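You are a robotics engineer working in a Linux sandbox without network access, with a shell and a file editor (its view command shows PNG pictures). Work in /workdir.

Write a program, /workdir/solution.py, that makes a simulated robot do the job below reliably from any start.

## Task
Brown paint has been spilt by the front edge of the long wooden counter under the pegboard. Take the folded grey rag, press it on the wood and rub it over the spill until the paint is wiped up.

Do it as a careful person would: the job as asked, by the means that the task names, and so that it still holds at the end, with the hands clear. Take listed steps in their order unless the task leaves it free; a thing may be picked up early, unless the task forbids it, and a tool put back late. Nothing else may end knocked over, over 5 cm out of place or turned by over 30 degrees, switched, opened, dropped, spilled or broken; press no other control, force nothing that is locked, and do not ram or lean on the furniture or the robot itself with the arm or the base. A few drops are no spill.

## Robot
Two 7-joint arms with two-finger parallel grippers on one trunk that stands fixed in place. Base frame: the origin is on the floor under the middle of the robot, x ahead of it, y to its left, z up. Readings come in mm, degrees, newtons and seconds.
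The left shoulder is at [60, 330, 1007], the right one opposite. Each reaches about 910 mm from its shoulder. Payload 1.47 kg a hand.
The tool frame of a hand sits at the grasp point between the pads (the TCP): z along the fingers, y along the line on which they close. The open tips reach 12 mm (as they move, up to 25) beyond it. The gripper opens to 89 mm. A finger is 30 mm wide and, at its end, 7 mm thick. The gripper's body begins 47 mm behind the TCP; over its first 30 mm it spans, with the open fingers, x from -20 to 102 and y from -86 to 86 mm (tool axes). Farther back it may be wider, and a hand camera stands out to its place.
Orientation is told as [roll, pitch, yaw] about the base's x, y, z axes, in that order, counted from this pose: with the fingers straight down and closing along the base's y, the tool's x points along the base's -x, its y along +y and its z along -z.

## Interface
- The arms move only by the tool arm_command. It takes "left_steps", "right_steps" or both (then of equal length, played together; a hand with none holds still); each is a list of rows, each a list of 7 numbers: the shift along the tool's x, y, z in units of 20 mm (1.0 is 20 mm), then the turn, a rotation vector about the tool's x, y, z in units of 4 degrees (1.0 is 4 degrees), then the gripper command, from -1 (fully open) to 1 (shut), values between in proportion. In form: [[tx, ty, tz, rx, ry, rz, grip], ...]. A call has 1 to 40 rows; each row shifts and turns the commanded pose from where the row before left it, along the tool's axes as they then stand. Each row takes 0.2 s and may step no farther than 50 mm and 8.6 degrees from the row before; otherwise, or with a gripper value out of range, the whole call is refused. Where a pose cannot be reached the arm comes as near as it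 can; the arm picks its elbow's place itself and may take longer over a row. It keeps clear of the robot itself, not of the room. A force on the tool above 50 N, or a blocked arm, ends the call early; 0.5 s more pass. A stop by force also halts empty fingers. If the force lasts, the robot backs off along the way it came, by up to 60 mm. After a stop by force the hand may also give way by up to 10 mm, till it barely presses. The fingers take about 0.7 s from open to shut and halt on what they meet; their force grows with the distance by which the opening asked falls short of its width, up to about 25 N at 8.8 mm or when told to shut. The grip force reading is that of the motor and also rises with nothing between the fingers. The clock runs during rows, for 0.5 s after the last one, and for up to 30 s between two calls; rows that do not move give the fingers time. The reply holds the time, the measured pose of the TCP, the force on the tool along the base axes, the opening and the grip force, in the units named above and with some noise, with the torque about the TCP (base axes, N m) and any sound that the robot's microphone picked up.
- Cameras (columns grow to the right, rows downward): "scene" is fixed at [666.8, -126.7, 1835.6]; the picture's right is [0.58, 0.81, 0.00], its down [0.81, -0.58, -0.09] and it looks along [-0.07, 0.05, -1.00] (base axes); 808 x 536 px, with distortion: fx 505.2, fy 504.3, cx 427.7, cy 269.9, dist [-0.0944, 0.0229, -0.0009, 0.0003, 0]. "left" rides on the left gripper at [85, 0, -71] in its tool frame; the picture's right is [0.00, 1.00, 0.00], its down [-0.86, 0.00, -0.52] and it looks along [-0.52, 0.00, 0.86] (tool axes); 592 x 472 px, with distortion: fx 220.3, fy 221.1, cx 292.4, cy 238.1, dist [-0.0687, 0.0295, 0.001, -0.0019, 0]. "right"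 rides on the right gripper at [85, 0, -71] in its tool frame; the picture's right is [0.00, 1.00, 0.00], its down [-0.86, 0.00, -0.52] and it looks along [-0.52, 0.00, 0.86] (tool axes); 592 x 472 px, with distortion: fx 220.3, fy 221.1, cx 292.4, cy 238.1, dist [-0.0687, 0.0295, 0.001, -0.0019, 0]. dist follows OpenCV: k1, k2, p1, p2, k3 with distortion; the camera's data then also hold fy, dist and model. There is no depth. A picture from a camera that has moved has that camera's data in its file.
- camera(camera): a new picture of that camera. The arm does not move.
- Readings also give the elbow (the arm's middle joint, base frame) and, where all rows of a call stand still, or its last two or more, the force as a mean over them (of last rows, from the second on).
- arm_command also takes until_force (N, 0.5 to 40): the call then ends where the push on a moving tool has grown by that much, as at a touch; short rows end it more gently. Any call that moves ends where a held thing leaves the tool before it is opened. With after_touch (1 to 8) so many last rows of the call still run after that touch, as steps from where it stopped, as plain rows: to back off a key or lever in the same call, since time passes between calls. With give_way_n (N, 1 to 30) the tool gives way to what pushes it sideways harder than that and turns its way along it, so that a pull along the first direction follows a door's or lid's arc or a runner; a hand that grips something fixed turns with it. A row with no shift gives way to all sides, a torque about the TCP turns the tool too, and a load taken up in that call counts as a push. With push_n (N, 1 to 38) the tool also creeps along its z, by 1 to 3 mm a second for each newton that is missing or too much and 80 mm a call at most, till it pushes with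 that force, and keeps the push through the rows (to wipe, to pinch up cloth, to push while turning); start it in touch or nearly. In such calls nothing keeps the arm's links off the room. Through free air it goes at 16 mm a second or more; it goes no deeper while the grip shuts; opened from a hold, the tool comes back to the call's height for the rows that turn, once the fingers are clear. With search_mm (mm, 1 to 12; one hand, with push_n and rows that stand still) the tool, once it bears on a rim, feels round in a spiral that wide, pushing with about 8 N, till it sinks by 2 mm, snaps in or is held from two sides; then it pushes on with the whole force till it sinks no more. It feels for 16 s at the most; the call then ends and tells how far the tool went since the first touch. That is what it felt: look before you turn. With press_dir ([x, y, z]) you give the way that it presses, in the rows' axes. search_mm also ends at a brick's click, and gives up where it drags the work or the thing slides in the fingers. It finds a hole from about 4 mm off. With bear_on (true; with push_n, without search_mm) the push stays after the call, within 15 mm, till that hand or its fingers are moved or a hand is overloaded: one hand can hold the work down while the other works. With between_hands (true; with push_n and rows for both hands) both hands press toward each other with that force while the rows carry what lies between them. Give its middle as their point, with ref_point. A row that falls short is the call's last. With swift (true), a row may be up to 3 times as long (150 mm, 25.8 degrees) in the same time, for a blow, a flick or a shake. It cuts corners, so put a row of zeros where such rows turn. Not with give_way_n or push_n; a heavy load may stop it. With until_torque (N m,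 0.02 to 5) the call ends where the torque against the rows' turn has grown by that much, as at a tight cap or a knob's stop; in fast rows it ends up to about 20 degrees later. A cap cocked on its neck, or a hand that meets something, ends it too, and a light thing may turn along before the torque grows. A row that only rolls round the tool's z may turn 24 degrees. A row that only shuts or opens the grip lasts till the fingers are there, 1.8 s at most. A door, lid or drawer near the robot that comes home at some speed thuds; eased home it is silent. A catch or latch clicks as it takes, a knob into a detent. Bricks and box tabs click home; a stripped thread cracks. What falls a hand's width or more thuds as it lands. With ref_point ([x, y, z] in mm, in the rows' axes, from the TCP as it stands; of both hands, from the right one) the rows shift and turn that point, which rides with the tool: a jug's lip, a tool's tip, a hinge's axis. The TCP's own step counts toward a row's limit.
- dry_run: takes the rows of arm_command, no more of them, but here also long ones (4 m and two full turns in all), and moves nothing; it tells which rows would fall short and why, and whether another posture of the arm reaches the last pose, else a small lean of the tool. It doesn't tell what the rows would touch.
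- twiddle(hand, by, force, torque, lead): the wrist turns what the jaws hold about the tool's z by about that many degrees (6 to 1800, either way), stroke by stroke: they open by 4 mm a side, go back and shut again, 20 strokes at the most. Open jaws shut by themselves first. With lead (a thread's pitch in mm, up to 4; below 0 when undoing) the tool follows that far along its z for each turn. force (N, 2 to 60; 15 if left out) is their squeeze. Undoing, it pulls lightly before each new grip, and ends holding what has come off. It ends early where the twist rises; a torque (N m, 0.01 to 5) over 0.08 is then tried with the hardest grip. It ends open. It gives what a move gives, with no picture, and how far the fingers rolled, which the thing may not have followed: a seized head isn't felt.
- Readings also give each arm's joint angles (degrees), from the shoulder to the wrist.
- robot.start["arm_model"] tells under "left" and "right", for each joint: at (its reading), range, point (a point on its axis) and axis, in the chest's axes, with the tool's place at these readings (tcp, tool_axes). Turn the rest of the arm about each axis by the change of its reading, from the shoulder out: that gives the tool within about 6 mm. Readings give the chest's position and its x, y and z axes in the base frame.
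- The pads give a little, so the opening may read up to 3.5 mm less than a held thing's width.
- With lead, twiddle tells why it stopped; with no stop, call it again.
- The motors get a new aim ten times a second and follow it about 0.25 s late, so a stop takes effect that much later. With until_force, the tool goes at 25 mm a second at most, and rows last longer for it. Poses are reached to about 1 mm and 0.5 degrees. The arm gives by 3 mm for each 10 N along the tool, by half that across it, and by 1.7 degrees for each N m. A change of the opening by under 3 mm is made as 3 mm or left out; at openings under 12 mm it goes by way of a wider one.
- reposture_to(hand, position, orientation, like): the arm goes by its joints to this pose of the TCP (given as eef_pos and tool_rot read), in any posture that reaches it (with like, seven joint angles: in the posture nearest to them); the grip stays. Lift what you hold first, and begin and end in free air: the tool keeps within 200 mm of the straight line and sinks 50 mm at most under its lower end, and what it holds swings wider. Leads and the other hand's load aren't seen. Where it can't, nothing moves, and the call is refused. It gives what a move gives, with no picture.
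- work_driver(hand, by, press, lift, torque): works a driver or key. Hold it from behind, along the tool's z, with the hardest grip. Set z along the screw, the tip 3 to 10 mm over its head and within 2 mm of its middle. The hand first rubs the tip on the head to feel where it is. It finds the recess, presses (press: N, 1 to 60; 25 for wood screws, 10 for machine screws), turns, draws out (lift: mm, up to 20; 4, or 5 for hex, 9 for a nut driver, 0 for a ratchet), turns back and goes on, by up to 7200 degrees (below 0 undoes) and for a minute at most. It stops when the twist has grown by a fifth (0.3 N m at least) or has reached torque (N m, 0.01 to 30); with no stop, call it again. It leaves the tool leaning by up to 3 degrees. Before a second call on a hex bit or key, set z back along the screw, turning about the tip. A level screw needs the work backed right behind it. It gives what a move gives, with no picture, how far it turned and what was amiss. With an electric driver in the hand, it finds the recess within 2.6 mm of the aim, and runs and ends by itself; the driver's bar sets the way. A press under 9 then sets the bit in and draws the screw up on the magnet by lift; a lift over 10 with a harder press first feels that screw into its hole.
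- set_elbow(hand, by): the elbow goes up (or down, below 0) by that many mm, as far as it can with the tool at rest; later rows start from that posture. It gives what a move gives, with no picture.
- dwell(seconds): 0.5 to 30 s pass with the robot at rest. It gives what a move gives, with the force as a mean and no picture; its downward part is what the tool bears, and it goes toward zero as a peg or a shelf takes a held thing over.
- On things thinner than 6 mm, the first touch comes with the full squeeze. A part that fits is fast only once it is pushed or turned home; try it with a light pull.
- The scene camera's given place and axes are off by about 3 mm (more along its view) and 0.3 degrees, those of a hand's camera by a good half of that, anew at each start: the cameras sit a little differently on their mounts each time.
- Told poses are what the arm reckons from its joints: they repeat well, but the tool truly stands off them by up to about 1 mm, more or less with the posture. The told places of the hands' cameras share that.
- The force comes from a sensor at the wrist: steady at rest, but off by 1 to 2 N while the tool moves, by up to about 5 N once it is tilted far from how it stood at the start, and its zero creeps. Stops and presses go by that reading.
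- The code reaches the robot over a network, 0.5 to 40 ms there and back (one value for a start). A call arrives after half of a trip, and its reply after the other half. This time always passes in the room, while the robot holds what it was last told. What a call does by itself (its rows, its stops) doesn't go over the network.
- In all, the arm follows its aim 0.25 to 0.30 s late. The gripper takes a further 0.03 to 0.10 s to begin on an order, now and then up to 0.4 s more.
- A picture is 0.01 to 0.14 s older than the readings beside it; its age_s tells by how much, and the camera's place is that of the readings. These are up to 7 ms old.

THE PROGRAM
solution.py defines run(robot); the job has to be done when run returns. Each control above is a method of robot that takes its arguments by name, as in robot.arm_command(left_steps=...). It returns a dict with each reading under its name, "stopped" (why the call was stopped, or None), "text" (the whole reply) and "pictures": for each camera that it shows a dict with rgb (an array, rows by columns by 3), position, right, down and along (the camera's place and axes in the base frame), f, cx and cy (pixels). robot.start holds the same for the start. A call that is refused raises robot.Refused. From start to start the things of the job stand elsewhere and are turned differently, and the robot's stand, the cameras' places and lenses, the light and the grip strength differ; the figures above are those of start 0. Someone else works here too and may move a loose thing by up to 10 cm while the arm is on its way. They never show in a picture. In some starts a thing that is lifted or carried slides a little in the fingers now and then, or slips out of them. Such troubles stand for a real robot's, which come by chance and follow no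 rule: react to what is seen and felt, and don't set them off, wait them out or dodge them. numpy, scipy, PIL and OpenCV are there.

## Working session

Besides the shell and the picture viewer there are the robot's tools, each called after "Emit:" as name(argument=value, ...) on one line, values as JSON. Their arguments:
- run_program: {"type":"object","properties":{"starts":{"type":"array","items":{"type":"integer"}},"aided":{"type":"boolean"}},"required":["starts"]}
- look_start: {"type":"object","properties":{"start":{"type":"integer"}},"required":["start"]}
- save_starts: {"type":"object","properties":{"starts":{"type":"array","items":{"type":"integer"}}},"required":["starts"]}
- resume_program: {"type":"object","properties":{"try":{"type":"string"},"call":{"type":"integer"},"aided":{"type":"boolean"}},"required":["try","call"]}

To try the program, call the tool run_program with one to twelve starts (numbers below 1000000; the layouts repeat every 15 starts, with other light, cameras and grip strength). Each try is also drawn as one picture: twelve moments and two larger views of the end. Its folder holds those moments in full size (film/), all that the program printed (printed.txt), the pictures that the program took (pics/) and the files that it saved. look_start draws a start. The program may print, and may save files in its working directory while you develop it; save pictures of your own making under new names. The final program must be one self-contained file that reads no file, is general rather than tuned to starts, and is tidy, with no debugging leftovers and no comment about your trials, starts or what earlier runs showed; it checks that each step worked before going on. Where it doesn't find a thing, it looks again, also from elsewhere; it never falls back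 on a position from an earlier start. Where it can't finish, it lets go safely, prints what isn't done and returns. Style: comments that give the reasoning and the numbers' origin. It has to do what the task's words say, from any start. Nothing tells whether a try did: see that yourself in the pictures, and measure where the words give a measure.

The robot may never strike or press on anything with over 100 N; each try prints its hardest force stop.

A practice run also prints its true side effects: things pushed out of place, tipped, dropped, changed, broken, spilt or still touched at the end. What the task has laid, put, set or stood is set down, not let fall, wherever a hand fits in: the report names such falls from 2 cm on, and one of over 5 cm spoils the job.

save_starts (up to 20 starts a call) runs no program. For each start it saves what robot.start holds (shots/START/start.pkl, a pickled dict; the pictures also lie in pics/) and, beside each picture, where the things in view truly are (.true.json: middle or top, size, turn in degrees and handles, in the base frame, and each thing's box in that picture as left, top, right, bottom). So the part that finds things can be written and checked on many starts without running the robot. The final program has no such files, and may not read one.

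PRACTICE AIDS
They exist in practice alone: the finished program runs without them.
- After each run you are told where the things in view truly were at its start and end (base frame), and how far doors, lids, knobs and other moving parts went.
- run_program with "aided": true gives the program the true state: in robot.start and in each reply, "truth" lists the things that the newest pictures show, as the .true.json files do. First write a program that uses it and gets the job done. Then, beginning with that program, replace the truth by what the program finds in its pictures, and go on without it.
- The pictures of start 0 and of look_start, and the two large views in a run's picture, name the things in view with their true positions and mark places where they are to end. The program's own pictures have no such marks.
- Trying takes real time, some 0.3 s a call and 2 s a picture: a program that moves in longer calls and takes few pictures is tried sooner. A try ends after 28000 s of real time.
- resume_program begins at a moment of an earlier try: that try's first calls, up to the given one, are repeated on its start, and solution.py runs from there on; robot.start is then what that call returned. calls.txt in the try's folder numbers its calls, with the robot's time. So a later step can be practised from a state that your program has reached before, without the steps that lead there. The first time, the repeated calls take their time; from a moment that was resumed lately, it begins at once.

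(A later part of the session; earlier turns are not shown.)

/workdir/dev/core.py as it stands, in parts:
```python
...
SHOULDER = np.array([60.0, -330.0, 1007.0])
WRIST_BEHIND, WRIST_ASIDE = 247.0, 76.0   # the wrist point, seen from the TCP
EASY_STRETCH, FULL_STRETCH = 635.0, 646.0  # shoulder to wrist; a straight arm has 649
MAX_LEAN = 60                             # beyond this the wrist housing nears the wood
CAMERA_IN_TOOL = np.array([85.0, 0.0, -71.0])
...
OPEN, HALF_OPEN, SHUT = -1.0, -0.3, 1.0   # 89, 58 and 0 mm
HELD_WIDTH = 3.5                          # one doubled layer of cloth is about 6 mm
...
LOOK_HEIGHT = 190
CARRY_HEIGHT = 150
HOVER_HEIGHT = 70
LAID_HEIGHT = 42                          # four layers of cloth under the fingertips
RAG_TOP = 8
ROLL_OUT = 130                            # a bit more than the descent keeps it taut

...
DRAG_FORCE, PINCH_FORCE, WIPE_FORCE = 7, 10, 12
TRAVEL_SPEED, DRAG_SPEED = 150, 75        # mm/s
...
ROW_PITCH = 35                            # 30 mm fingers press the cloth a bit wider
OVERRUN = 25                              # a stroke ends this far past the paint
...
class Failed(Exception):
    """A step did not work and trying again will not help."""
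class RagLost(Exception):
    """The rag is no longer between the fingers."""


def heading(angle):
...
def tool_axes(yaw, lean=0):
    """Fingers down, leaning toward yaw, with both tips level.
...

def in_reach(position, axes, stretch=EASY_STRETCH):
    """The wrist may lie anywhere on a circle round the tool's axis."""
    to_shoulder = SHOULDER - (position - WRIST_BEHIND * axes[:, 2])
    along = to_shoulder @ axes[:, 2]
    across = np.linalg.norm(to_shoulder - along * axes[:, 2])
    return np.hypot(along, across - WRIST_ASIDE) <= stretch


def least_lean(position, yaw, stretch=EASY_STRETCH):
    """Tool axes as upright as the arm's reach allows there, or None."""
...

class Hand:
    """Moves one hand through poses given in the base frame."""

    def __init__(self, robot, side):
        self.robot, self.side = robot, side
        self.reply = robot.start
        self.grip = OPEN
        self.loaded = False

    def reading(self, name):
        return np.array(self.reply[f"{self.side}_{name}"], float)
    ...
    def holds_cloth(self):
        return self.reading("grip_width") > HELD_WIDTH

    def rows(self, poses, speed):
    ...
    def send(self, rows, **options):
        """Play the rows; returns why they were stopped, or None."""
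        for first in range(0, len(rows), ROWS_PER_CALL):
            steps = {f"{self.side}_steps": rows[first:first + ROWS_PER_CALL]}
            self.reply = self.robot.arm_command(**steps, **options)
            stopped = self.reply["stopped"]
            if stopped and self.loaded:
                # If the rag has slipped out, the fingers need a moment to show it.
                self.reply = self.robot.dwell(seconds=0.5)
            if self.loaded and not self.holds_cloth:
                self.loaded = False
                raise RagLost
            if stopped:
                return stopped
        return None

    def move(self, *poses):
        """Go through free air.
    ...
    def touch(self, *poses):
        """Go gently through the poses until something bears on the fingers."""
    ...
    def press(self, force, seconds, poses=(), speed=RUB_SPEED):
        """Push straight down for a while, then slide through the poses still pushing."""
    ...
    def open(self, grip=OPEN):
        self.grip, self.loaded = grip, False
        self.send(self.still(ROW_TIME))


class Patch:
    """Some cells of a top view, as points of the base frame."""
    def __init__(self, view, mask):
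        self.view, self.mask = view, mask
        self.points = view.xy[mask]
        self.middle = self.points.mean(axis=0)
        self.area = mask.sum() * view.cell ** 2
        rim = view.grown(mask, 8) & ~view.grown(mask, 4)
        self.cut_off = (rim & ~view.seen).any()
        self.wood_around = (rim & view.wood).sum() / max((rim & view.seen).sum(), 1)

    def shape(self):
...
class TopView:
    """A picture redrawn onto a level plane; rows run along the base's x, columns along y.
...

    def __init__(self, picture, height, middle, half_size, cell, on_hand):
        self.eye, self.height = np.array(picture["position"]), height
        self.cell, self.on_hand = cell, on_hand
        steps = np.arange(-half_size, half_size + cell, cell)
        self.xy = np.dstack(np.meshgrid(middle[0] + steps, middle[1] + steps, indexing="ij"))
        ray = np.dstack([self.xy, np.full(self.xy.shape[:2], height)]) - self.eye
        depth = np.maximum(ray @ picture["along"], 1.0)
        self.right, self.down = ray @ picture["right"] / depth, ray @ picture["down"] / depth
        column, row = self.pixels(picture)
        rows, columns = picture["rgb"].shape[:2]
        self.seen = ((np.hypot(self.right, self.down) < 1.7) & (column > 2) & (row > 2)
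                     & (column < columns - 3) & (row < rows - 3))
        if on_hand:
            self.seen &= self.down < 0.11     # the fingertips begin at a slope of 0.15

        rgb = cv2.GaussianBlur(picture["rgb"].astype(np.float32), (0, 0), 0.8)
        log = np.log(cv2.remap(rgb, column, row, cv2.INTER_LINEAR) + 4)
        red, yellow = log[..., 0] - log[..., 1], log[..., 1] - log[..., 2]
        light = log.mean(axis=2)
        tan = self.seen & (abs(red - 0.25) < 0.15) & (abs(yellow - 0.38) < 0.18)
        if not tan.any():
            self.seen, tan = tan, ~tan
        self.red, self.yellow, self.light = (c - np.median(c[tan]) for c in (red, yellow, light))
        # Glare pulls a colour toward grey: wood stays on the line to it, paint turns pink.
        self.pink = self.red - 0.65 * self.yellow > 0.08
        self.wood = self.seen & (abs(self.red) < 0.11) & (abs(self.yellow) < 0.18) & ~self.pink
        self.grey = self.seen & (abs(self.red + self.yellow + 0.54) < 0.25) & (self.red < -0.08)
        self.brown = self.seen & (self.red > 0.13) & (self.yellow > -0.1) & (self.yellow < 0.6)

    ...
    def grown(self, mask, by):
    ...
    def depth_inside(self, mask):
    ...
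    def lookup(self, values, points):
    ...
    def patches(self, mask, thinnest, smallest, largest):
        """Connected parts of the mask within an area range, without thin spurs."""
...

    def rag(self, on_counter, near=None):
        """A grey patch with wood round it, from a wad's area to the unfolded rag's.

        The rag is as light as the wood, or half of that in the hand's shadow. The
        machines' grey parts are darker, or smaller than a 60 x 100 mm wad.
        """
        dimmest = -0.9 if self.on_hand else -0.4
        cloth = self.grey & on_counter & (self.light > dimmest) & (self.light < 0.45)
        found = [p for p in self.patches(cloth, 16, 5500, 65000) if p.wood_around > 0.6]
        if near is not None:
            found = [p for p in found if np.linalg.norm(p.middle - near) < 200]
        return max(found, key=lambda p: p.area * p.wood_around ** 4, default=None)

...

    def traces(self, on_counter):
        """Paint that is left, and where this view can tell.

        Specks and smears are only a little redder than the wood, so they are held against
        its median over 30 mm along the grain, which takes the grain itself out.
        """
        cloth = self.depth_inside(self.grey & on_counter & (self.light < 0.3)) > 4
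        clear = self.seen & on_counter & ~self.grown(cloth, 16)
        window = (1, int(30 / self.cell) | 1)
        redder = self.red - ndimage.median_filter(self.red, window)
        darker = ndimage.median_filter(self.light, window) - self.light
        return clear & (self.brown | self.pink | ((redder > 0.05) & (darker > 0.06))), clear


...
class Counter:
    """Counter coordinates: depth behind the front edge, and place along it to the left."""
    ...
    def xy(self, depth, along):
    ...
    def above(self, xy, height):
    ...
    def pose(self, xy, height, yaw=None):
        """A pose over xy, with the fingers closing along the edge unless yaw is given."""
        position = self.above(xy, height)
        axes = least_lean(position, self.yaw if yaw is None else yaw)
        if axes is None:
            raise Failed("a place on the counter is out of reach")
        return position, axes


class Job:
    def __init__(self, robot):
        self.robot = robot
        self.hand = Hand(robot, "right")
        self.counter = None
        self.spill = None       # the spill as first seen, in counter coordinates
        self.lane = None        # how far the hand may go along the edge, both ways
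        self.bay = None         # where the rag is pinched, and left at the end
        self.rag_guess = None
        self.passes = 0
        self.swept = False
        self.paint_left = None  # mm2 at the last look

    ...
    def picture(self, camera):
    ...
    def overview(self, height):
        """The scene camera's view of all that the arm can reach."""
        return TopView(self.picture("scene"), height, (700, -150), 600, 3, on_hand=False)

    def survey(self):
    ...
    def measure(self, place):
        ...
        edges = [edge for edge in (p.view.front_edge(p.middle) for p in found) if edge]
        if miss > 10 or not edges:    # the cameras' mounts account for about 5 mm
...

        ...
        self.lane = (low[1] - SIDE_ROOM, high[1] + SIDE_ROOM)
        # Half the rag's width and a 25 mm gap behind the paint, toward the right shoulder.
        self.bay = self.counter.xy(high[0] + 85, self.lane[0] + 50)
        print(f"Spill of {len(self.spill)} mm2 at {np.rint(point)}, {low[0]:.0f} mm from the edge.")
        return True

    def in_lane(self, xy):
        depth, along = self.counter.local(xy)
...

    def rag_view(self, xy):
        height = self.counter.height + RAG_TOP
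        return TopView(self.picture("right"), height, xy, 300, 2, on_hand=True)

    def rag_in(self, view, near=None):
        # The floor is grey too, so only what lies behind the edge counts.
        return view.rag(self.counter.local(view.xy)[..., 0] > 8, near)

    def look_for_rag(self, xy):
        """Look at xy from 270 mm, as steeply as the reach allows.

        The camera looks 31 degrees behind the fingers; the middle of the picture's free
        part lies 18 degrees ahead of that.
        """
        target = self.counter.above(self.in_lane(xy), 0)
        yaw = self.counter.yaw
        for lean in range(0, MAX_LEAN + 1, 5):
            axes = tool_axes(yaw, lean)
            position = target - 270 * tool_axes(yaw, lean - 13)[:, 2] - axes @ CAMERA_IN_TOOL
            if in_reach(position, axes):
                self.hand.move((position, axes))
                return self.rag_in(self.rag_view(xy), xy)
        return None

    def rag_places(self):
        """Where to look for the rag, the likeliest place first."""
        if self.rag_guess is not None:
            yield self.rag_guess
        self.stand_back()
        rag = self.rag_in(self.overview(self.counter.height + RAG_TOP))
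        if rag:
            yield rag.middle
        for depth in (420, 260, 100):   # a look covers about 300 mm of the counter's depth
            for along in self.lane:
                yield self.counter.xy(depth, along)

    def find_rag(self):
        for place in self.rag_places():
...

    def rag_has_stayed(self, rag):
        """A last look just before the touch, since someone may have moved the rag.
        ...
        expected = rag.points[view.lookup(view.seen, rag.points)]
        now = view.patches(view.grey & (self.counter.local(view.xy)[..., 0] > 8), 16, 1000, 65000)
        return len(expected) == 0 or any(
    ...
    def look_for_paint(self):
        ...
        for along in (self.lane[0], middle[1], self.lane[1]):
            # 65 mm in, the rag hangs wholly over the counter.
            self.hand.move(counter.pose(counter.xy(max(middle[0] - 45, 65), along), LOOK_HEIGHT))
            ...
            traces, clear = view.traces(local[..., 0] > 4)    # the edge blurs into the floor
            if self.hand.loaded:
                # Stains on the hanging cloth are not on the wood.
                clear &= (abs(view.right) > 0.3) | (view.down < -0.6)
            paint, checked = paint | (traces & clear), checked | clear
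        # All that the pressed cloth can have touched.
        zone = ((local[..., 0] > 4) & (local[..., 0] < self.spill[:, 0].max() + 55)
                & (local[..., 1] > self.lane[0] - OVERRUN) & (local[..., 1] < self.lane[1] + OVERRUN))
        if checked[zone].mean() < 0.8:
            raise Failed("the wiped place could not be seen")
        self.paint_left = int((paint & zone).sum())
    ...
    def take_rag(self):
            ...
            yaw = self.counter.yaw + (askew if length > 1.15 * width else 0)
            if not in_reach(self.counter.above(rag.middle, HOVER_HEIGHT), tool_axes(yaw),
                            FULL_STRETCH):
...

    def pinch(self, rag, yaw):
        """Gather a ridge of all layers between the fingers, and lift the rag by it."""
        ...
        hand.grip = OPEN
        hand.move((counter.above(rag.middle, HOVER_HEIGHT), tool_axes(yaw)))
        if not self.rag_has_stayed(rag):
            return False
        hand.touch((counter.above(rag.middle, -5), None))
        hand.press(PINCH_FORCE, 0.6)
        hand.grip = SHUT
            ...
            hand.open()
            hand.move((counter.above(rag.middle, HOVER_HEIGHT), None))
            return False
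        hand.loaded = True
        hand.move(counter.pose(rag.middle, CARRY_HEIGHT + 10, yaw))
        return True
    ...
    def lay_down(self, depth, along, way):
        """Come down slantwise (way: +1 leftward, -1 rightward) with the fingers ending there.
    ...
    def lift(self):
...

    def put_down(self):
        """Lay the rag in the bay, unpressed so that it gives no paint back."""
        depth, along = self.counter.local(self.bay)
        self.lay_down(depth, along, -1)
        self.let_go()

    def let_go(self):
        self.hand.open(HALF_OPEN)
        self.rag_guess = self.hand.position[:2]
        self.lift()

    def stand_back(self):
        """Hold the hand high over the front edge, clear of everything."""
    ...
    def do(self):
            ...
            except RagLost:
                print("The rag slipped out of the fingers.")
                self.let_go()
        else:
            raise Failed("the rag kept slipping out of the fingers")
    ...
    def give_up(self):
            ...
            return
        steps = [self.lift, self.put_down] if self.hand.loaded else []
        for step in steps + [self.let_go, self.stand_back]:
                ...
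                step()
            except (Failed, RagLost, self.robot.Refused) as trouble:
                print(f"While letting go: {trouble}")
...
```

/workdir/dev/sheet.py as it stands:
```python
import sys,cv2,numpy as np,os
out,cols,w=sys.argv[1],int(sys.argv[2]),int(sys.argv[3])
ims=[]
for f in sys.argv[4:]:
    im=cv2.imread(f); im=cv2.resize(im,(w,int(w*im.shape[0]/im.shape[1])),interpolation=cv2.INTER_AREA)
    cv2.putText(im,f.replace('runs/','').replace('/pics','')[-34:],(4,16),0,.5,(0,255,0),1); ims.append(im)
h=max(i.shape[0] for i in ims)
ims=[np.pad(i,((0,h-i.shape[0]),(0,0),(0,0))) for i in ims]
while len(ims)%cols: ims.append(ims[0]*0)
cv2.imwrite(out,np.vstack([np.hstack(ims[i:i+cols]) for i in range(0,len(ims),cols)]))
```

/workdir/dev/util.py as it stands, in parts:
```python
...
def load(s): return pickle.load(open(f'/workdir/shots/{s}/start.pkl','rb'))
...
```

View /workdir/dev/o.png

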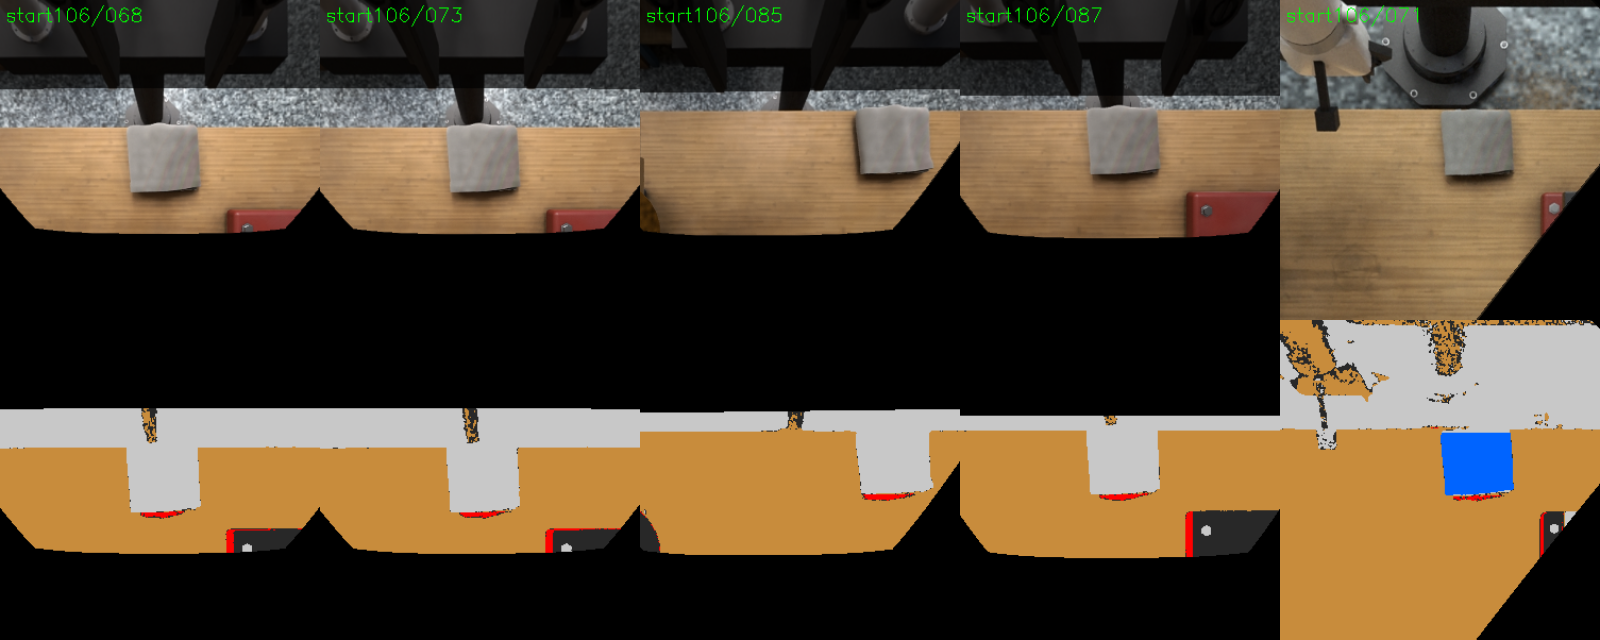

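```bash
cd /workdir; cat > dev/fk.py <<'E'
import sys,re,pickle; sys.path.insert(0,'/workdir/dev')
import numpy as np
from scipy.spatial.transform import Rotation as Rot
from scipy.optimize import least_squares
M=pickle.load(open('/workdir/shots/0/start.pkl','rb'))['arm_model']['right']
C=np.array([0,0,1007.])
def fk(q):
    R=np.eye(3); t=np.zeros(3); pts=[]; axs=[]
    for a,p,d in zip(np.array(M['axis']),np.array(M['point']),np.array(q)-M['at']):
        pts.append(R@p+t+C); axs.append(R@a)
        r=Rot.from_rotvec(a*d,degrees=True).as_matrix(); t=t+R@(p-r@p); R=R@r
    return R@np.array(M['tcp'])+t+C, R@np.array(M['tool_axes']).T, np.array(pts), np.array(axs)
def ik(p,rpy,el,q0=(20,-20,0,90,0,100,30)):
    A=Rot.from_euler('xyz',rpy,degrees=True).as_matrix()@np.diag([-1.,1,-1])
    def f(q):
        P,R,pts,ax=fk(q); return np.r_[P-p,Rot.from_matrix(A.T@R).as_rotvec(degrees=True)*5,(pts[3]-el)*.3]
    return least_squares(f,q0)
if __name__=='__main__':
  for run in sys.argv[1:]:
    q=np.array([88,-45,-46,118,-31,95,48.])
    for l in open(run+'/printed.txt'):
        m=re.match(r'(#\d+) t=\S+ (\S+) .*p=(\[.*?\]) r=(\[.*?\]) .*el=(\[.*?\])',l)
        if not m or m[1]=='#1': continue
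        p,r,el=(np.array(eval(m[k])) for k in (3,4,5))
        s=ik(p,r,el,q); q=s.x; P,R,pts,ax=fk(q)
        if int(m[1][1:]) in (9,11,13,14,16,20,40,41,49,50): print(m[1],m[2],p,r,'wrist',np.rint(pts[5]),'j6axis',np.round(ax[5],2),'cost',round(s.cost,1))
E
python3 dev/fk.py runs/012_start0 runs/012_start1 runs/013_start10 runs/013_start9; ls runs/012_start1/film runs/013_start13/film runs/014_start109/film runs/014_start110/film | tr '\n' ' '
```

```text
#9 move<look_for_rag [ 783. -142. 1053.] [   0.   30. -180.] wrist [ 595. -158. 1230.] j6axis [-0.18  0.98 -0.1 ] cost 0.0
#11 move<draw_near [ 873. -144.  970.] [   0.   38. -168.] wrist [ 665. -182. 1118.] j6axis [-0.14  0.99  0.05] cost 0.0
#13 touch<draw_near [ 873. -143.  931.] [  -0.   38. -168.] wrist [ 664. -180. 1079.] j6axis [-0.13  0.99  0.06] cost 0.1
#14 press<draw_near [ 671. -166.  930.] [  -0.   39. -167.] wrist [ 460. -205. 1074.] j6axis [-0.13  0.99  0.08] cost 0.0
#16 move<look_for_rag [ 656. -164. 1088.] [  -0.    5. -180.] wrist [ 560. -178. 1327.] j6axis [-0.18  0.98 -0.02] cost 0.0
#20 touch<pinch [ 698. -164.  919.] [  -0.    0. -180.] wrist [ 622. -174. 1166.] j6axis [-0.13  0.99  0.  ] cost 0.1
#40 press<rub [630.   9. 935.] [  -0.    0. -180.] wrist [ 563.  -28. 1182.] j6axis [-0.48  0.88  0.  ] cost 0.0
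#41 press<rub [ 632. -194.  936.] [  -1.    0. -180.] wrist [ 557. -211. 1183.] j6axis [-0.17  0.99  0.02] cost 0.0
#49 move<lay_down [ 696.  -34. 1049.] [  0.  14. 180.] wrist [ 571.  -68. 1272.] j6axis [-0.44  0.89 -0.11] cost 0.0
#50 touch<lay_down [ 696. -163.  939.] [ -0.  -0. 180.] wrist [ 623. -182. 1186.] j6axis [-0.25  0.97 -0.  ] cost 0.1
#9 move<look_for_rag [ 777.  -94. 1053.] [  0.  30. 180.] wrist [ 594. -126. 1232.] j6axis [-0.37  0.91 -0.21] cost 0.0
#11 move<draw_near [872. -92. 968.] [  -0.   42. -164.] wrist [ 661. -159. 1101.] j6axis [-0.33  0.94 -0.05] cost 0.0
#13 touch<draw_near [873. -92. 932.] [  -0.   42. -164.] wrist [ 662. -159. 1065.] j6axis [-0.34  0.94 -0.06] cost 0.0
#14 press<draw_near [ 669. -114.  931.] [   0.   43. -163.] wrist [ 463. -200. 1062.] j6axis [-0.48  0.86 -0.19] cost 0.0
#16 move<look_for_rag [ 653. -111. 1088.] [ -0.   5. 180.] wrist [ 561. -139. 1328.] j6axis [-0.36  0.93 -0.03] cost 0.0
#20 touch<pinch [ 694. -111.  920.] [  0.   0. 180.] wrist [ 622. -137. 1167.] j6axis [-0.33  0.94 -0.  ] cost 0.1
#40 press<rub [630.  45. 936.] [  -1.    1. -180.] wrist [ 564.   -3. 1181.] j6axis [-0.58  0.81  0.  ] cost 0.0
#41 press<rub [ 631. -136.  936.] [  -1.    1. -180.] wrist [ 555. -166. 1181.] j6axis [-0.34  0.94  0.01] cost 0.0
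#49 move<lay_down [ 693.   21. 1049.] [  -0.   20. -180.] wrist [ 551.  -24. 1260.] j6axis [-0.55  0.81 -0.2 ] cost 0.0
#50 touch<lay_down [ 694. -108.  940.] [  0.   0. 180.] wrist [ 623. -137. 1187.] j6axis [-0.38  0.93 -0.  ] cost 0.1
#9 move<look_for_rag [ 782.  -94. 1056.] [   0.   30. -180.] wrist [ 599. -127. 1235.] j6axis [-0.37  0.9  -0.22] cost 0.1
#11 move<draw_near [875. -94. 972.] [   0.   42. -164.] wrist [ 664. -161. 1105.] j6axis [-0.33  0.94 -0.05] cost 0.0
#13 touch<draw_near [876. -94. 932.] [   0.   42. -164.] wrist [ 665. -161. 1065.] j6axis [-0.33  0.94 -0.06] cost 0.0
#14 press<draw_near [ 673. -117.  930.] [  -0.   43. -163.] wrist [ 468. -203. 1061.] j6axis [-0.49  0.85 -0.2 ] cost 0.0
#16 move<look_for_rag [ 656. -112. 1090.] [   0.    5. -180.] wrist [ 564. -140. 1330.] j6axis [-0.37  0.93 -0.03] cost 0.0
#20 touch<pinch [ 699. -113.  920.] [ -0.   0. 180.] wrist [ 627. -139. 1167.] j6axis [-0.34  0.94 -0.  ] cost 0.0
#40 press<rub [632.  55. 935.] [ -1.   1. 180.] wrist [ 567.    6. 1180.] j6axis [-0.59  0.8   0.  ] cost 0.4
#41 press<rub [ 633. -138.  935.] [ -1.   1. 180.] wrist [ 558. -168. 1180.] j6axis [-0.34  0.94  0.01] cost 0.1
#49 move<lay_down [ 697.   18. 1050.] [ -0.  20. 180.] wrist [ 555.  -26. 1261.] j6axis [-0.55  0.81 -0.2 ] cost 0.0
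#50 touch<lay_down [ 700. -115.  940.] [   0.    0. -180.] wrist [ 629. -143. 1187.] j6axis [-0.36  0.93 -0.  ] cost 0.3
#9 move<look_for_rag [ 795. -188. 1061.] [  -0.   25. -180.] wrist [ 623. -203. 1253.] j6axis [-0.18  0.98 -0.08] cost 0.0
#11 move<draw_near [ 872. -192.  968.] [   0.   36. -170.] wrist [ 668. -225. 1123.] j6axis [-0.14  0.99  0.03] cost 0.0
#13 touch<draw_near [ 874. -192.  933.] [   0.   36. -170.] wrist [ 670. -222. 1088.] j6axis [-0.11  0.99  0.04] cost 0.0
#14 press<draw_near [ 671. -214.  932.] [   0.   37. -169.] wrist [ 464. -246. 1084.] j6axis [-0.1   0.99  0.07] cost 0.0
#16 move<look_for_rag [ 658. -208. 1088.] [   0.    5. -179.] wrist [ 562. -221. 1327.] j6axis [-0.17  0.99 -0.01] cost 0.0
#20 touch<pinch [ 698. -209.  920.] [  -0.    0. -180.] wrist [ 623. -220. 1167.] j6axis [-0.14  0.99  0.  ] cost 0.0
#40 press<rub [634. -42. 936.] [  -1.    1. -180.] wrist [ 562.  -81. 1181.] j6axis [-0.46  0.89  0.01] cost 0.0
#41 press<rub [ 635. -237.  936.] [  -1.    1. -180.] wrist [ 556. -252. 1181.] j6axis [-0.14  0.99  0.01] cost 0.0
#49 move<lay_down [ 697.  -78. 1049.] [   0.   10. -180.] wrist [ 586. -110. 1280.] j6axis [-0.41  0.91 -0.07] cost 0.1
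#50 touch<lay_down [ 698. -207.  940.] [ -0.   0. 180.] wrist [ 624. -224. 1187.] j6axis [-0.22  0.98 -0.  ] cost 0.1
runs/012_start1/film: 00_0s.png 01_8s.png 02_12s.png 03_24s.png 04_37s.png 05_49s.png 06_65s.png 07_70s.png 08_88s.png 09_102s.png 10_109s.png 11_123s.png  runs/013_start13/film: 00_0s.png 01_8s.png 02_13s.png 03_27s.png 04_39s.png 05_48s.png 06_63s.png 07_69s.png 08_86s.png 09_101s.png 10_107s.png 11_121s.png  runs/014_start109/film: 00_0s.png 01_8s.png 02_20s.png 03_33s.png 04_45s.png 05_62s.png 06_71s.png 07_83s.png 08_101s.png 09_116s.png 10_132s.png 11_140s.png  runs/014_start110/film: 00_0s.png 01_8s.png 02_18s.png 03_24s.png 04_39s.png 05_55s.png 06_70s.png 07_84s.png 08_102s.png 09_108s.png 10_123s.png 11_130s.png 
```

```bash
cd /workdir; ls runs/014_start100/film runs/014_start106/film runs/013_start10/film | tr '\n' ' '; python3 dev/sheet.py dev/o.png 2 800 runs/014_start109/film/02_20s.png runs/014_start109/film/03_33s.png runs/014_start110/film/02_18s.png runs/013_start13/film/03_27s.png
```

```text
runs/013_start10/film: 00_0s.png 01_8s.png 02_13s.png 03_21s.png 04_34s.png 05_50s.png 06_66s.png 07_80s.png 08_98s.png 09_104s.png 10_119s.png 11_125s.png  runs/014_start100/film: 00_0s.png 01_12s.png 02_32s.png 03_43s.png 04_69s.png 05_90s.png 06_114s.png 07_139s.png 08_169s.png 09_191s.png 10_235s.png 11_266s.png  runs/014_start106/film: 00_0s.png 01_8s.png 02_19s.png 03_32s.png 04_47s.png 05_63s.png 06_77s.png 07_95s.png 08_108s.png 09_115s.png 10_129s.png 11_141s.png 
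```

View /workdir/dev/o.png

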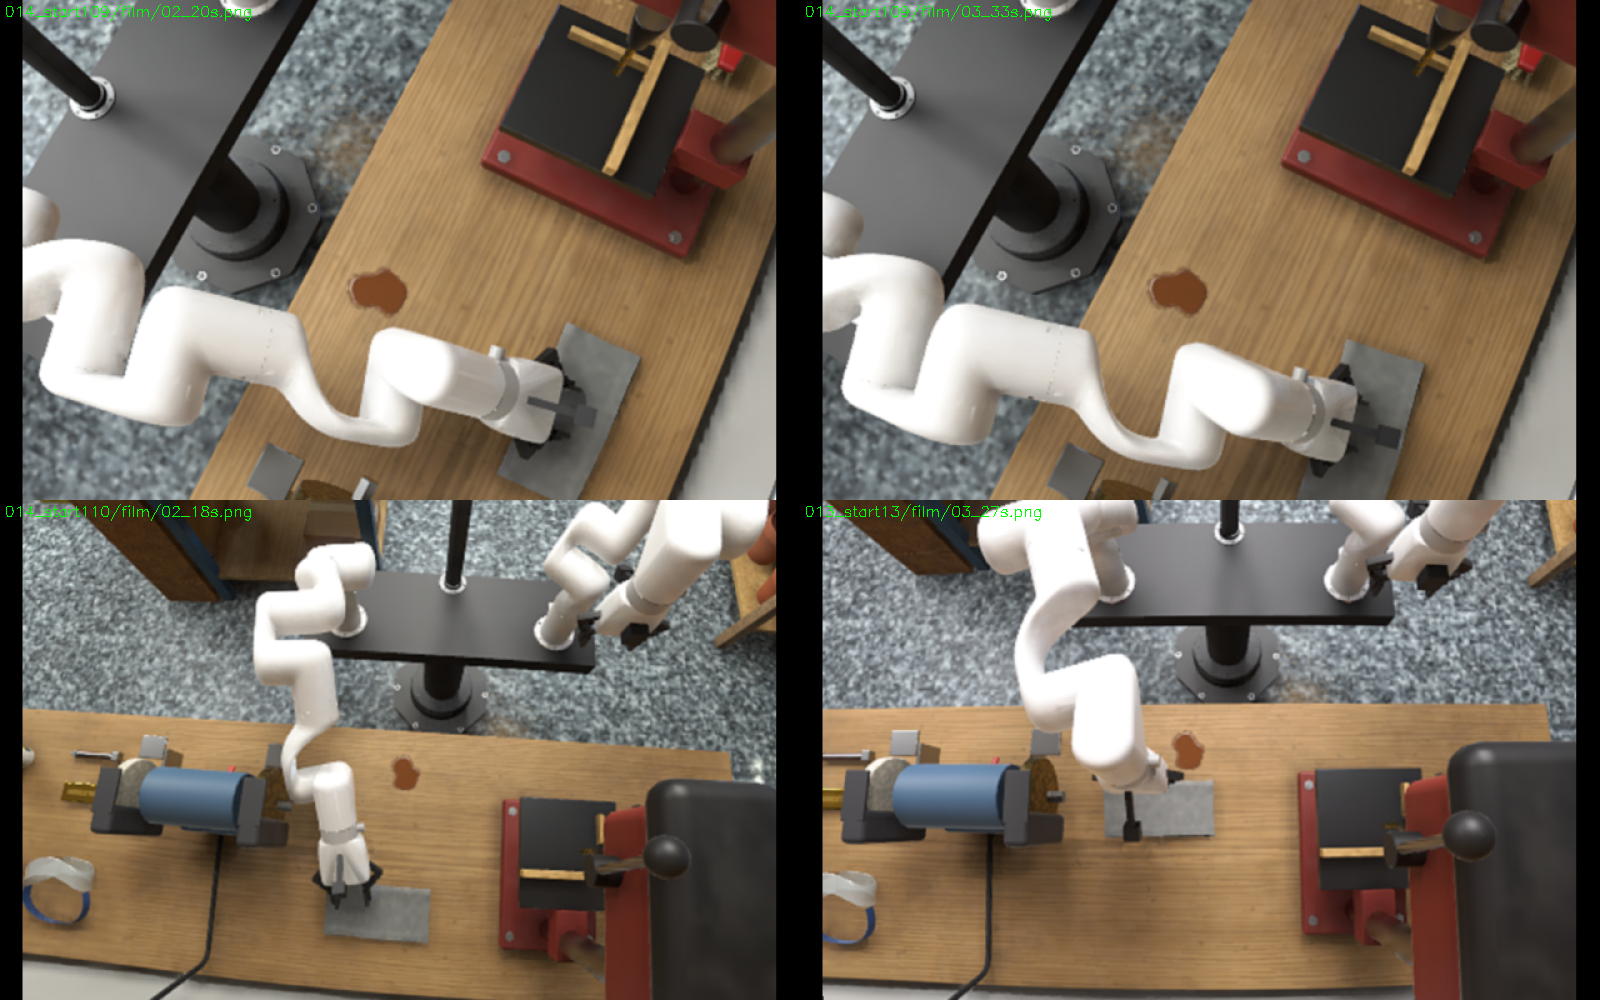

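```bash
cd /workdir; cp dev/core.py dev/core_v2.py; python3 - <<'E'
s=open('dev/core.py').read()
def rep(a,b):
    global s
    assert s.count(a)==1,(s.count(a),a)
    s=s.replace(a,b)
def between(a,b,new):
    global s
    i=s.index(a); j=s.index(b,i); s=s[:i]+new+s[j:]

# ---- arm geometry
between("def in_reach(position","class Hand:",'''def wrist_point(position, axes):
    """The wrist may lie anywhere on a circle round the tool's axis; reaching out, the arm
    brings it to the side that faces the shoulder. Takes one position or many."""
    hub = position - WRIST_BEHIND * axes[:, 2]
    across = (SHOULDER - hub) @ axes[:, :2] @ axes[:, :2].T
    return hub + WRIST_ASIDE * across / np.linalg.norm(across, axis=-1, keepdims=True)


def in_reach(position, axes, stretch=EASY_STRETCH):
    return np.linalg.norm(wrist_point(position, axes) - SHOULDER) <= stretch


''')
rep('''        position = self.above(xy, height)
        axes = least_lean(position, self.yaw if yaw is None else yaw)
        if axes is None:
            raise Failed("a place on the counter is out of reach")
        return position, axes
''','''        position = self.above(xy, height)
        for lean in range(0, MAX_LEAN + 1, 2):
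            axes = tool_axes(self.yaw if yaw is None else yaw, lean)
            if in_reach(position, axes):
                return position, axes
        raise Failed("a place on the counter is out of reach")
''')
rep('''        """A pose over xy, with the fingers closing along the edge unless yaw is given."""''',
'''        """The most upright pose over xy; unless yaw is given, the jaws close along the edge."""''')
rep('''HOVER_HEIGHT = 70
''','''HOVER_HEIGHT = 70
PINCH_HEIGHT = 30                         # the open tips are then 10 mm over the cloth
''')

# ---- the hand
rep('''        self.loaded = False

    def reading''','''        self.held = 0.0     # the opening when the rag was taken; 0 with an empty hand

    def reading''')
rep('''        return self.reading("grip_width") > HELD_WIDTH
''','''        return self.grip == SHUT and self.reading("grip_width") > HELD_WIDTH
''')
between("            if stopped and self.loaded:","            if stopped:\n                return stopped",'''            if self.held:
                if stopped:     # if the rag has slipped out, the fingers need time to show it
                    self.reply = self.robot.dwell(seconds=0.5)
                # One doubled layer less halves the opening; kneading changes it by a tenth.
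                slipped = self.reading("grip_width") < 0.6 * self.held
                if slipped or (stopped and "until_force" not in options):
                    self.held = 0.0
                    raise RagLost
''')
rep('''        self.grip, self.loaded = grip, False
''','''        self.grip, self.held = grip, 0.0
''')
rep('''    """The rag is no longer between the fingers."""''','''    """The rag has slipped or caught on something, and has to be taken anew."""''')
rep("        hand.loaded = True\n",'''        hand.held = float(hand.reading("grip_width"))\n''')
rep('''            if self.hand.loaded:
                # Stains on the hanging cloth are not on the wood.
                clear &= (abs(view.right) > 0.3) | (view.down < -0.6)
''','''            # The rag hangs within these slopes of the picture; its stains are not on the wood.
            clear &= (abs(view.right) > 0.3) | (view.down < -0.6)
''')

# ---- views know the counter
rep('''    def __init__(self, picture, height, middle, half_size, cell, on_hand):''','''    def __init__(self, picture, height, middle, half_size, cell, on_hand, counter=None):''')
rep('''        rgb = cv2.GaussianBlur(''','''        if counter:
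            # The floor is as grey as the rag, and the last 5 mm of wood blur into it.
            self.seen &= counter.local(self.xy)[..., 0] > 5

        rgb = cv2.GaussianBlur(''')
rep('''begin at a slope of 0.15

        if counter:''','''begin at a slope of 0.15
        if counter:''')
rep('''    def rag(self, on_counter, near=None):''','''    def rag(self, near=None):''')
rep('''self.grey & on_counter & (self.light > dimmest)''','''self.grey & (self.light > dimmest)''')
rep('''    def traces(self, on_counter):''','''    def traces(self):''')
rep('''self.grey & on_counter & (self.light < 0.3)''','''self.grey & (self.light < 0.3)''')
rep('''self.seen & on_counter & ~self.grown(cloth, 16)''','''self.seen & ~self.grown(cloth, 16)''')
rep('''        rim = view.grown(mask, 8) & ~view.grown(mask, 4)
        self.cut_off = (rim & ~view.seen).any()
        self.wood_around = (rim & view.wood).sum() / max((rim & view.seen).sum(), 1)
''','''        self.cut_off = (view.grown(mask, 8) & ~view.seen).any()
        rim = view.grown(mask, 16) & ~view.grown(mask, 10) & view.seen   # beyond its shadow
        self.wood_around = (rim & view.wood).sum() / max(rim.sum(), 1)
''')
rep('''        return TopView(self.picture("scene"), height, (700, -150), 600, 3, on_hand=False)
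''','''        return TopView(self.picture("scene"), height, (700, -150), 600, 3, False, self.counter)
''')
between("        # Half the rag's width and a 25 mm gap","        print(f\"Spill of",'''        self.dry_depth = high[0] + 25
        # The bay lies behind the paint, as near to the lane's middle as the upright hand gets.
        for along in np.linspace(np.mean(self.lane), self.lane[0] + 50, 14):
            self.bay = self.counter.xy(self.dry_depth + RAG_WIDTH / 2, along)
            if in_reach(self.counter.above(self.bay, PINCH_HEIGHT), tool_axes(0)):
                break
''')
rep('''        self.bay = None         # where the rag is pinched, and left at the end
''','''        self.dry_depth = None   # from here back the rag can lie without touching paint
        self.bay = None         # where the rag is pinched
''')
rep("RAG_TOP = 8\n","RAG_TOP, RAG_WIDTH = 8, 120\n")
between("    def in_lane(self, xy):","    def find_rag(self):",'''    def rag_view(self, xy):
        height = self.counter.height + RAG_TOP
        return TopView(self.picture("right"), height, xy, 300, 2, True, self.counter)

    def look_for_rag(self, xy):
        """Look at xy from 270 mm, as steeply as the reach allows.

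        The camera looks 31 degrees behind the fingers; the middle of the picture's free
        part lies 18 degrees ahead of that. The picture is 700 mm wide there, so the hand
        can stay in the middle of the lane.
        """
        counter = self.counter
        target = counter.above(counter.xy(counter.local(xy)[0], np.mean(self.lane)), 0)
        for lean in range(0, MAX_LEAN + 1, 5):
            axes = tool_axes(counter.yaw, lean)
            sight = tool_axes(counter.yaw, lean - 13)[:, 2]
            position = target - 270 * sight - axes @ CAMERA_IN_TOOL
            if in_reach(position, axes):
                self.hand.move((position, axes))
                return self.rag_view(xy).rag(near=xy)
        return None

    def rag_places(self):
        """Where to look for the rag, the likeliest place first."""
        if self.rag_guess is not None:
            yield self.rag_guess
            self.stand_back()
        rag = self.overview(self.counter.height + RAG_TOP).rag()
        if rag:
            yield rag.middle
        for depth in (420, 260, 100):   # a look covers about 300 mm of the counter's depth
            yield self.counter.xy(depth, np.mean(self.lane))

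''')
rep('''if np.linalg.norm(p.middle - near) < 200]''','''if np.linalg.norm(p.middle - near) < 220]''')
rep('''view.patches(view.grey & (self.counter.local(view.xy)[..., 0] > 8), 16, 1000, 65000)''','''view.patches(view.grey, 16, 1000, 65000)''')
between("            # 65 mm in, the rag hangs","            # The rag hangs within",'''            # 90 mm in, a rag that slips falls on the counter, and the edge still shows.
            self.hand.move(counter.pose(counter.xy(max(middle[0] - 20, 90), along), LOOK_HEIGHT))
            view = TopView(self.picture("right"), counter.height, counter.xy(*middle), 170, 1,
                           True, counter)
            traces, clear = view.traces()
''')
between("        # All that the pressed cloth can have touched.","        if checked[zone]",'''        # All that the pressed cloth can have touched.
        local = counter.local(view.xy)
        zone = ((local[..., 0] > 0) & (local[..., 0] < self.dry_depth + ROW_PITCH)
                & (abs(local[..., 1] - np.mean(self.lane)) < np.ptp(self.lane) / 2 + OVERRUN))
''')

# ---- taking the rag
between("            if not in_reach(self.counter.above(rag.middle, HOVER_HEIGHT)","    def pinch(self, rag, yaw):",'''            grasp = self.counter.above(rag.middle, PINCH_HEIGHT)
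            if not in_reach(grasp, tool_axes(yaw), FULL_STRETCH):
                self.draw_near(rag, self.counter.yaw - yaw)
            elif self.pinch(rag, yaw):
                return
        raise Failed("the rag could not be pinched")

    def drag_hold(self, rag):
        """The spot, yaw and lean with which two fingertips reach onto the rag best.

        Three margins are weighed, and the worst of them counts, up to 25 mm: how far the
        tips are inside the hem, what is left of the arm's reach, and the room for the
        forearm, which bulges 95 mm to the right of the wrist and sinks as the hand leans.
        """
        view, counter = rag.view, self.counter
        inside = view.depth_inside(rag.mask)
        spots = np.column_stack([rag.points, np.full(len(rag.points), counter.height + 45)])
        off_middle = abs(counter.local(rag.points)[:, 1] - counter.local(rag.middle)[1])
        holds = []
        for yaw in counter.yaw + np.arange(-15, 21, 5):
            tip = 33 * heading(yaw + 90)    # the middle of a fingertip of the half open hand
            hem = np.minimum(view.lookup(inside, rag.points + tip),
                             view.lookup(inside, rag.points - tip))
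            for lean in range(0, MAX_LEAN + 1, 4):
                wrist = wrist_point(spots, tool_axes(yaw, lean))
                reach = FULL_STRETCH - np.linalg.norm(wrist - SHOULDER, axis=1)
                room = counter.local(wrist[:, :2])[:, 1] - self.lane[0]
                spare = np.minimum(np.minimum(hem, 2 * reach), np.minimum(room / 2, 25))
                # Among equals: an upright hand, and a pull that does not twist the rag.
                merit = spare - 0.1 * lean - 0.05 * off_middle
                best = merit.argmax()
                if spare[best] > 1:
                    holds.append((merit[best], best, yaw, lean))
        if not holds:
            raise Failed("the rag lies out of reach")
        _, best, yaw, lean = max(holds)
        return rag.points[best], yaw, lean

    def draw_near(self, rag, turn):
        """Slide the rag toward the bay under two fingertips, turning it square to the edge.

        Far back the hand has to lean, and a leaning pinch would hold the cloth askew.
        """
        hand, counter = self.hand, self.counter
        spot, yaw, lean = self.drag_hold(rag)
        hand.grip = HALF_OPEN
        hand.move((counter.above(spot, HOVER_HEIGHT), tool_axes(yaw, lean)))
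        if not self.rag_has_stayed(rag):
            return
        along = counter.local(self.bay)[1]
        if lean > 20:
            # Turning or going right would swing the low forearm aside; a second pull does that.
            turn, along = 0, max(along, counter.local(rag.middle)[1])
        turn = np.clip(turn, -45, 45)
        turned = Rotation.from_euler("z", turn, degrees=True).as_matrix()[:2, :2]
        front = -((rag.points - rag.middle) @ turned.T @ heading(counter.yaw)).min()
        self.rag_guess = counter.xy(self.dry_depth + front, along)
        goal = self.rag_guess + turned @ (spot - rag.middle)
        hand.touch((counter.above(spot, 5), None))
        end = np.append(goal, hand.position[2]), tool_axes(yaw + turn, lean)
        hand.press(DRAG_FORCE, 0.6, [end], DRAG_SPEED)
        hand.move((counter.above(goal, HOVER_HEIGHT), None))

''')
rep('''        hand.move((counter.above(rag.middle, HOVER_HEIGHT), tool_axes(yaw)))
        if not self.rag_has_stayed(rag):
            return False
        hand.touch((counter.above(rag.middle, -5), None))
''','''        hover = counter.pose(rag.middle, HOVER_HEIGHT, yaw)
        hand.move(hover)
        if not self.rag_has_stayed(rag):
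            return False
        hand.touch((counter.above(rag.middle, PINCH_HEIGHT), tool_axes(yaw)),
                   (counter.above(rag.middle, -5), None))
''')
rep('''            hand.move((counter.above(rag.middle, HOVER_HEIGHT), None))
''','''            hand.move(hover)
''')

# ---- leaving
between("    def put_down(self):","    def stand_back(self):",'''    def put_down(self):
        """Lay what the fingers hold behind the wiped place, unpressed, and let it go."""
        hand = self.hand
        if hand.holds_cloth:
            self.lift()
            self.lay_down(self.dry_depth + RAG_WIDTH / 2, np.mean(self.lane) - ROLL_OUT / 2, -1)
        hand.open(HALF_OPEN)
        self.rag_guess = hand.position[:2]
        self.lift()

''')
rep('''        rag = self.rag_in(self.overview(self.counter.height + RAG_TOP))
        self.rag_guess = rag and rag.middle
''','')
rep('''                print("The rag slipped out of the fingers.")
                self.let_go()
''','''                print("The rag has slipped in the fingers; it is taken anew.")
                self.put_down()
''')
between("        steps = [self.lift, self.put_down] if","            try:\n                step()",'''        self.hand.held = 0.0
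        for step in (self.put_down, self.hand.open, self.stand_back):
''')
rep("except (Failed, RagLost, self.robot.Refused) as trouble:","except (Failed, self.robot.Refused) as trouble:")
open('dev/core.py','w').write(s)
E
python3 -m pyflakes dev/core.py 2>&1 | head; awk 'length>100{print FILENAME": "FNR": "length}' dev/core.py
cat > dev/t8.py <<'E'
import sys,time; sys.path.insert(0,'dev')
from core import *; import core
class V: pass
def fake(mid,rot,L=240,W=120):
    v=TopView.__new__(TopView); v.cell=2; st=np.arange(-300,302,2.)
    v.xy=np.dstack(np.meshgrid(mid[0]+st,mid[1]+st,indexing='ij')); d=v.xy-mid
    m=(abs(d@heading(rot))<W/2)&(abs(d@heading(rot+90))<L/2); v.seen=np.ones_like(m); v.wood=~m
    return Patch(v,m)
for sh in (0,50,-50):
    j=Job.__new__(Job); j.counter=Counter(900,np.array([463.,0]),np.array([1.,0])); j.lane=(-214+sh,14+sh)
    for dx,dy,rot in [(0,0,0),(0,100,0),(0,-100,0),(70,70,0),(70,-70,0),(50,0,0),(80,0,0),(100,0,0),(-100,0,0),(0,0,30),(0,-70,-30),(-160,41,30),(-204,100,0)]:
        r=fake(np.array([901.+dx,-141+sh+dy]),rot); t=time.time()
        try:
            sp,yaw,lean=j.drag_hold(r); ax=tool_axes(yaw,lean); w=wrist_point(np.append(sp,931),ax); wh=wrist_point(np.append(sp,970),ax)
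            print(sh,(dx,dy,rot),sp,yaw,lean,'wrist',np.rint(w),'gap',round(w[1]-95+318-sh),'stretch',round(np.linalg.norm(w-SHOULDER)),round(np.linalg.norm(wh-SHOULDER)),'in',sp[0]-r.points[:,0].min(),round(time.time()-t,2))
        except Failed as e: print(sh,(dx,dy,rot),e)
E
python3 dev/t8.py
```

```text
python3.13: No module named pyflakes
dev/core.py: 670: 101
dev/core.py: 675: 104
dev/core.py: 684: 102
0 (0, 0, 0) [ 867. -141.] 0.0 36 wrist [ 663. -164. 1088.] gap 59 stretch 631 637 in 24.0 0.07
0 (0, 100, 0) [875. -41.] 15.0 48 wrist [ 652. -111. 1040.] gap 112 stretch 632 635 in 32.0 0.07
0 (0, -100, 0) [ 877. -179.] -15.0 40 wrist [ 666. -167. 1080.] gap 56 stretch 632 638 in 34.0 0.07
0 (70, 70, 0) [ 927. -143.] 0.0 60 wrist [ 679. -177.  996.] gap 46 stretch 638 638 in 14.0 0.07
0 (70, -70, 0) [ 929. -163.] -5.0 60 wrist [ 681. -184. 1000.] gap 39 stretch 638 639 in 16.0 0.07
0 (50, 0, 0) [ 919. -141.] -5.0 60 wrist [ 672. -165. 1002.] gap 58 stretch 633 634 in 26.0 0.06
0 (80, 0, 0) [ 933. -159.] 0.0 60 wrist [ 685. -191.  995.] gap 32 stretch 640 640 in 10.0 0.06
0 (100, 0, 0) [ 943. -183.] 0.0 60 wrist [ 694. -211.  993.] gap 12 stretch 645 645 in 0.0 0.07
0 (-100, 0, 0) [ 769. -141.] -5.0 12 wrist [ 646. -157. 1158.] gap 66 stretch 629 640 in 26.0 0.07
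0 (0, 0, 30) [ 877. -137.] 0.0 40 wrist [ 663. -161. 1074.] gap 62 stretch 630 635 in 86.0 0.07
0 (0, -70, -30) [ 893. -175.] -15.0 48 wrist [ 665. -163. 1052.] gap 60 stretch 629 633 in 102.0 0.07
0 (-160, 41, 30) [ 719. -100.] 5.0 4 wrist [ 630. -127. 1172.] gap 96 stretch 628 639 in 88.0 0.07
0 (-204, 100, 0) [675. -41.] 20.0 0 wrist [ 606.  -73. 1178.] gap 150 stretch 627 639 in 36.0 0.06
50 (0, 0, 0) [869. -91.] -5.0 44 wrist [ 648. -111. 1063.] gap 62 stretch 630 635 in 26.0 0.06
50 (0, 100, 0) [875.   9.] 15.0 60 wrist [639. -78. 992.] gap 95 stretch 632 632 in 32.0 0.06
50 (0, -100, 0) [ 881. -127.] -15.0 48 wrist [ 654. -120. 1055.] gap 53 stretch 632 636 in 38.0 0.06
50 (70, 70, 0) [921. -97.] 5.0 60 wrist [ 676. -148.  994.] gap 25 stretch 642 642 in 8.0 0.07
50 (70, -70, 0) [ 921. -107.] 0.0 60 wrist [ 675. -147.  998.] gap 26 stretch 641 642 in 8.0 0.07
50 (50, 0, 0) [909. -85.] 0.0 60 wrist [ 664. -128. 1000.] gap 45 stretch 637 637 in 16.0 0.07
50 (80, 0, 0) [ 925. -113.] 0.0 60 wrist [ 678. -152.  998.] gap 21 stretch 644 644 in 2.0 0.07
50 (100, 0, 0) the rag lies out of reach
50 (-100, 0, 0) [769. -91.] -5.0 16 wrist [ 632. -112. 1149.] gap 61 stretch 629 639 in 26.0 0.06
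50 (0, 0, 30) [879. -87.] -5.0 48 wrist [ 650. -109. 1049.] gap 64 stretch 632 635 in 88.0 0.07
50 (0, -70, -30) [ 897. -117.] -15.0 60 wrist [ 653. -115. 1015.] gap 58 stretch 631 632 in 106.0 0.07
50 (-160, 41, 30) [719. -50.] 5.0 8 wrist [ 616.  -83. 1166.] gap 90 stretch 628 639 in 88.0 0.07
50 (-204, 100, 0) [671.   9.] 15.0 4 wrist [ 588.  -32. 1172.] gap 141 stretch 628 640 in 32.0 0.07
-50 (0, 0, 0) [ 867. -197.] 0.0 32 wrist [ 673. -212. 1101.] gap 61 stretch 631 638 in 24.0 0.07
-50 (0, 100, 0) [869. -95.] 5.0 40 wrist [ 657. -134. 1073.] gap 139 stretch 632 637 in 26.0 0.07
-50 (0, -100, 0) [ 875. -231.] -15.0 36 wrist [ 673. -214. 1091.] gap 59 stretch 630 636 in 32.0 0.07
-50 (70, 70, 0) [ 933. -183.] 0.0 60 wrist [ 684. -211.  993.] gap 62 stretch 635 635 in 20.0 0.07
-50 (70, -70, 0) [ 935. -207.] -5.0 60 wrist [ 685. -222.  997.] gap 51 stretch 635 635 in 22.0 0.07
-50 (50, 0, 0) [ 917. -191.] 0.0 52 wrist [ 678. -213. 1026.] gap 60 stretch 629 631 in 24.0 0.07
-50 (80, 0, 0) [ 939. -205.] 0.0 60 wrist [ 689. -229.  992.] gap 44 stretch 637 638 in 16.0 0.07
-50 (100, 0, 0) [ 947. -219.] 0.0 60 wrist [ 697. -240.  991.] gap 33 stretch 643 643 in 4.0 0.07
-50 (-100, 0, 0) [ 775. -191.] -15.0 12 wrist [ 653. -194. 1159.] gap 79 stretch 627 637 in 32.0 0.07
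-50 (0, 0, 30) [ 877. -187.] 0.0 36 wrist [ 672. -204. 1087.] gap 69 stretch 630 636 in 86.0 0.07
-50 (0, -70, -30) [ 889. -233.] -15.0 40 wrist [ 677. -215. 1078.] gap 58 stretch 632 637 in 98.0 0.07
-50 (-160, 41, 30) [ 715. -150.] 10.0 0 wrist [ 642. -170. 1178.] gap 103 stretch 627 639 in 84.0 0.07
-50 (-204, 100, 0) [675. -91.] 20.0 0 wrist [ 604. -119. 1178.] gap 154 stretch 608 620 in 36.0 0.07
```

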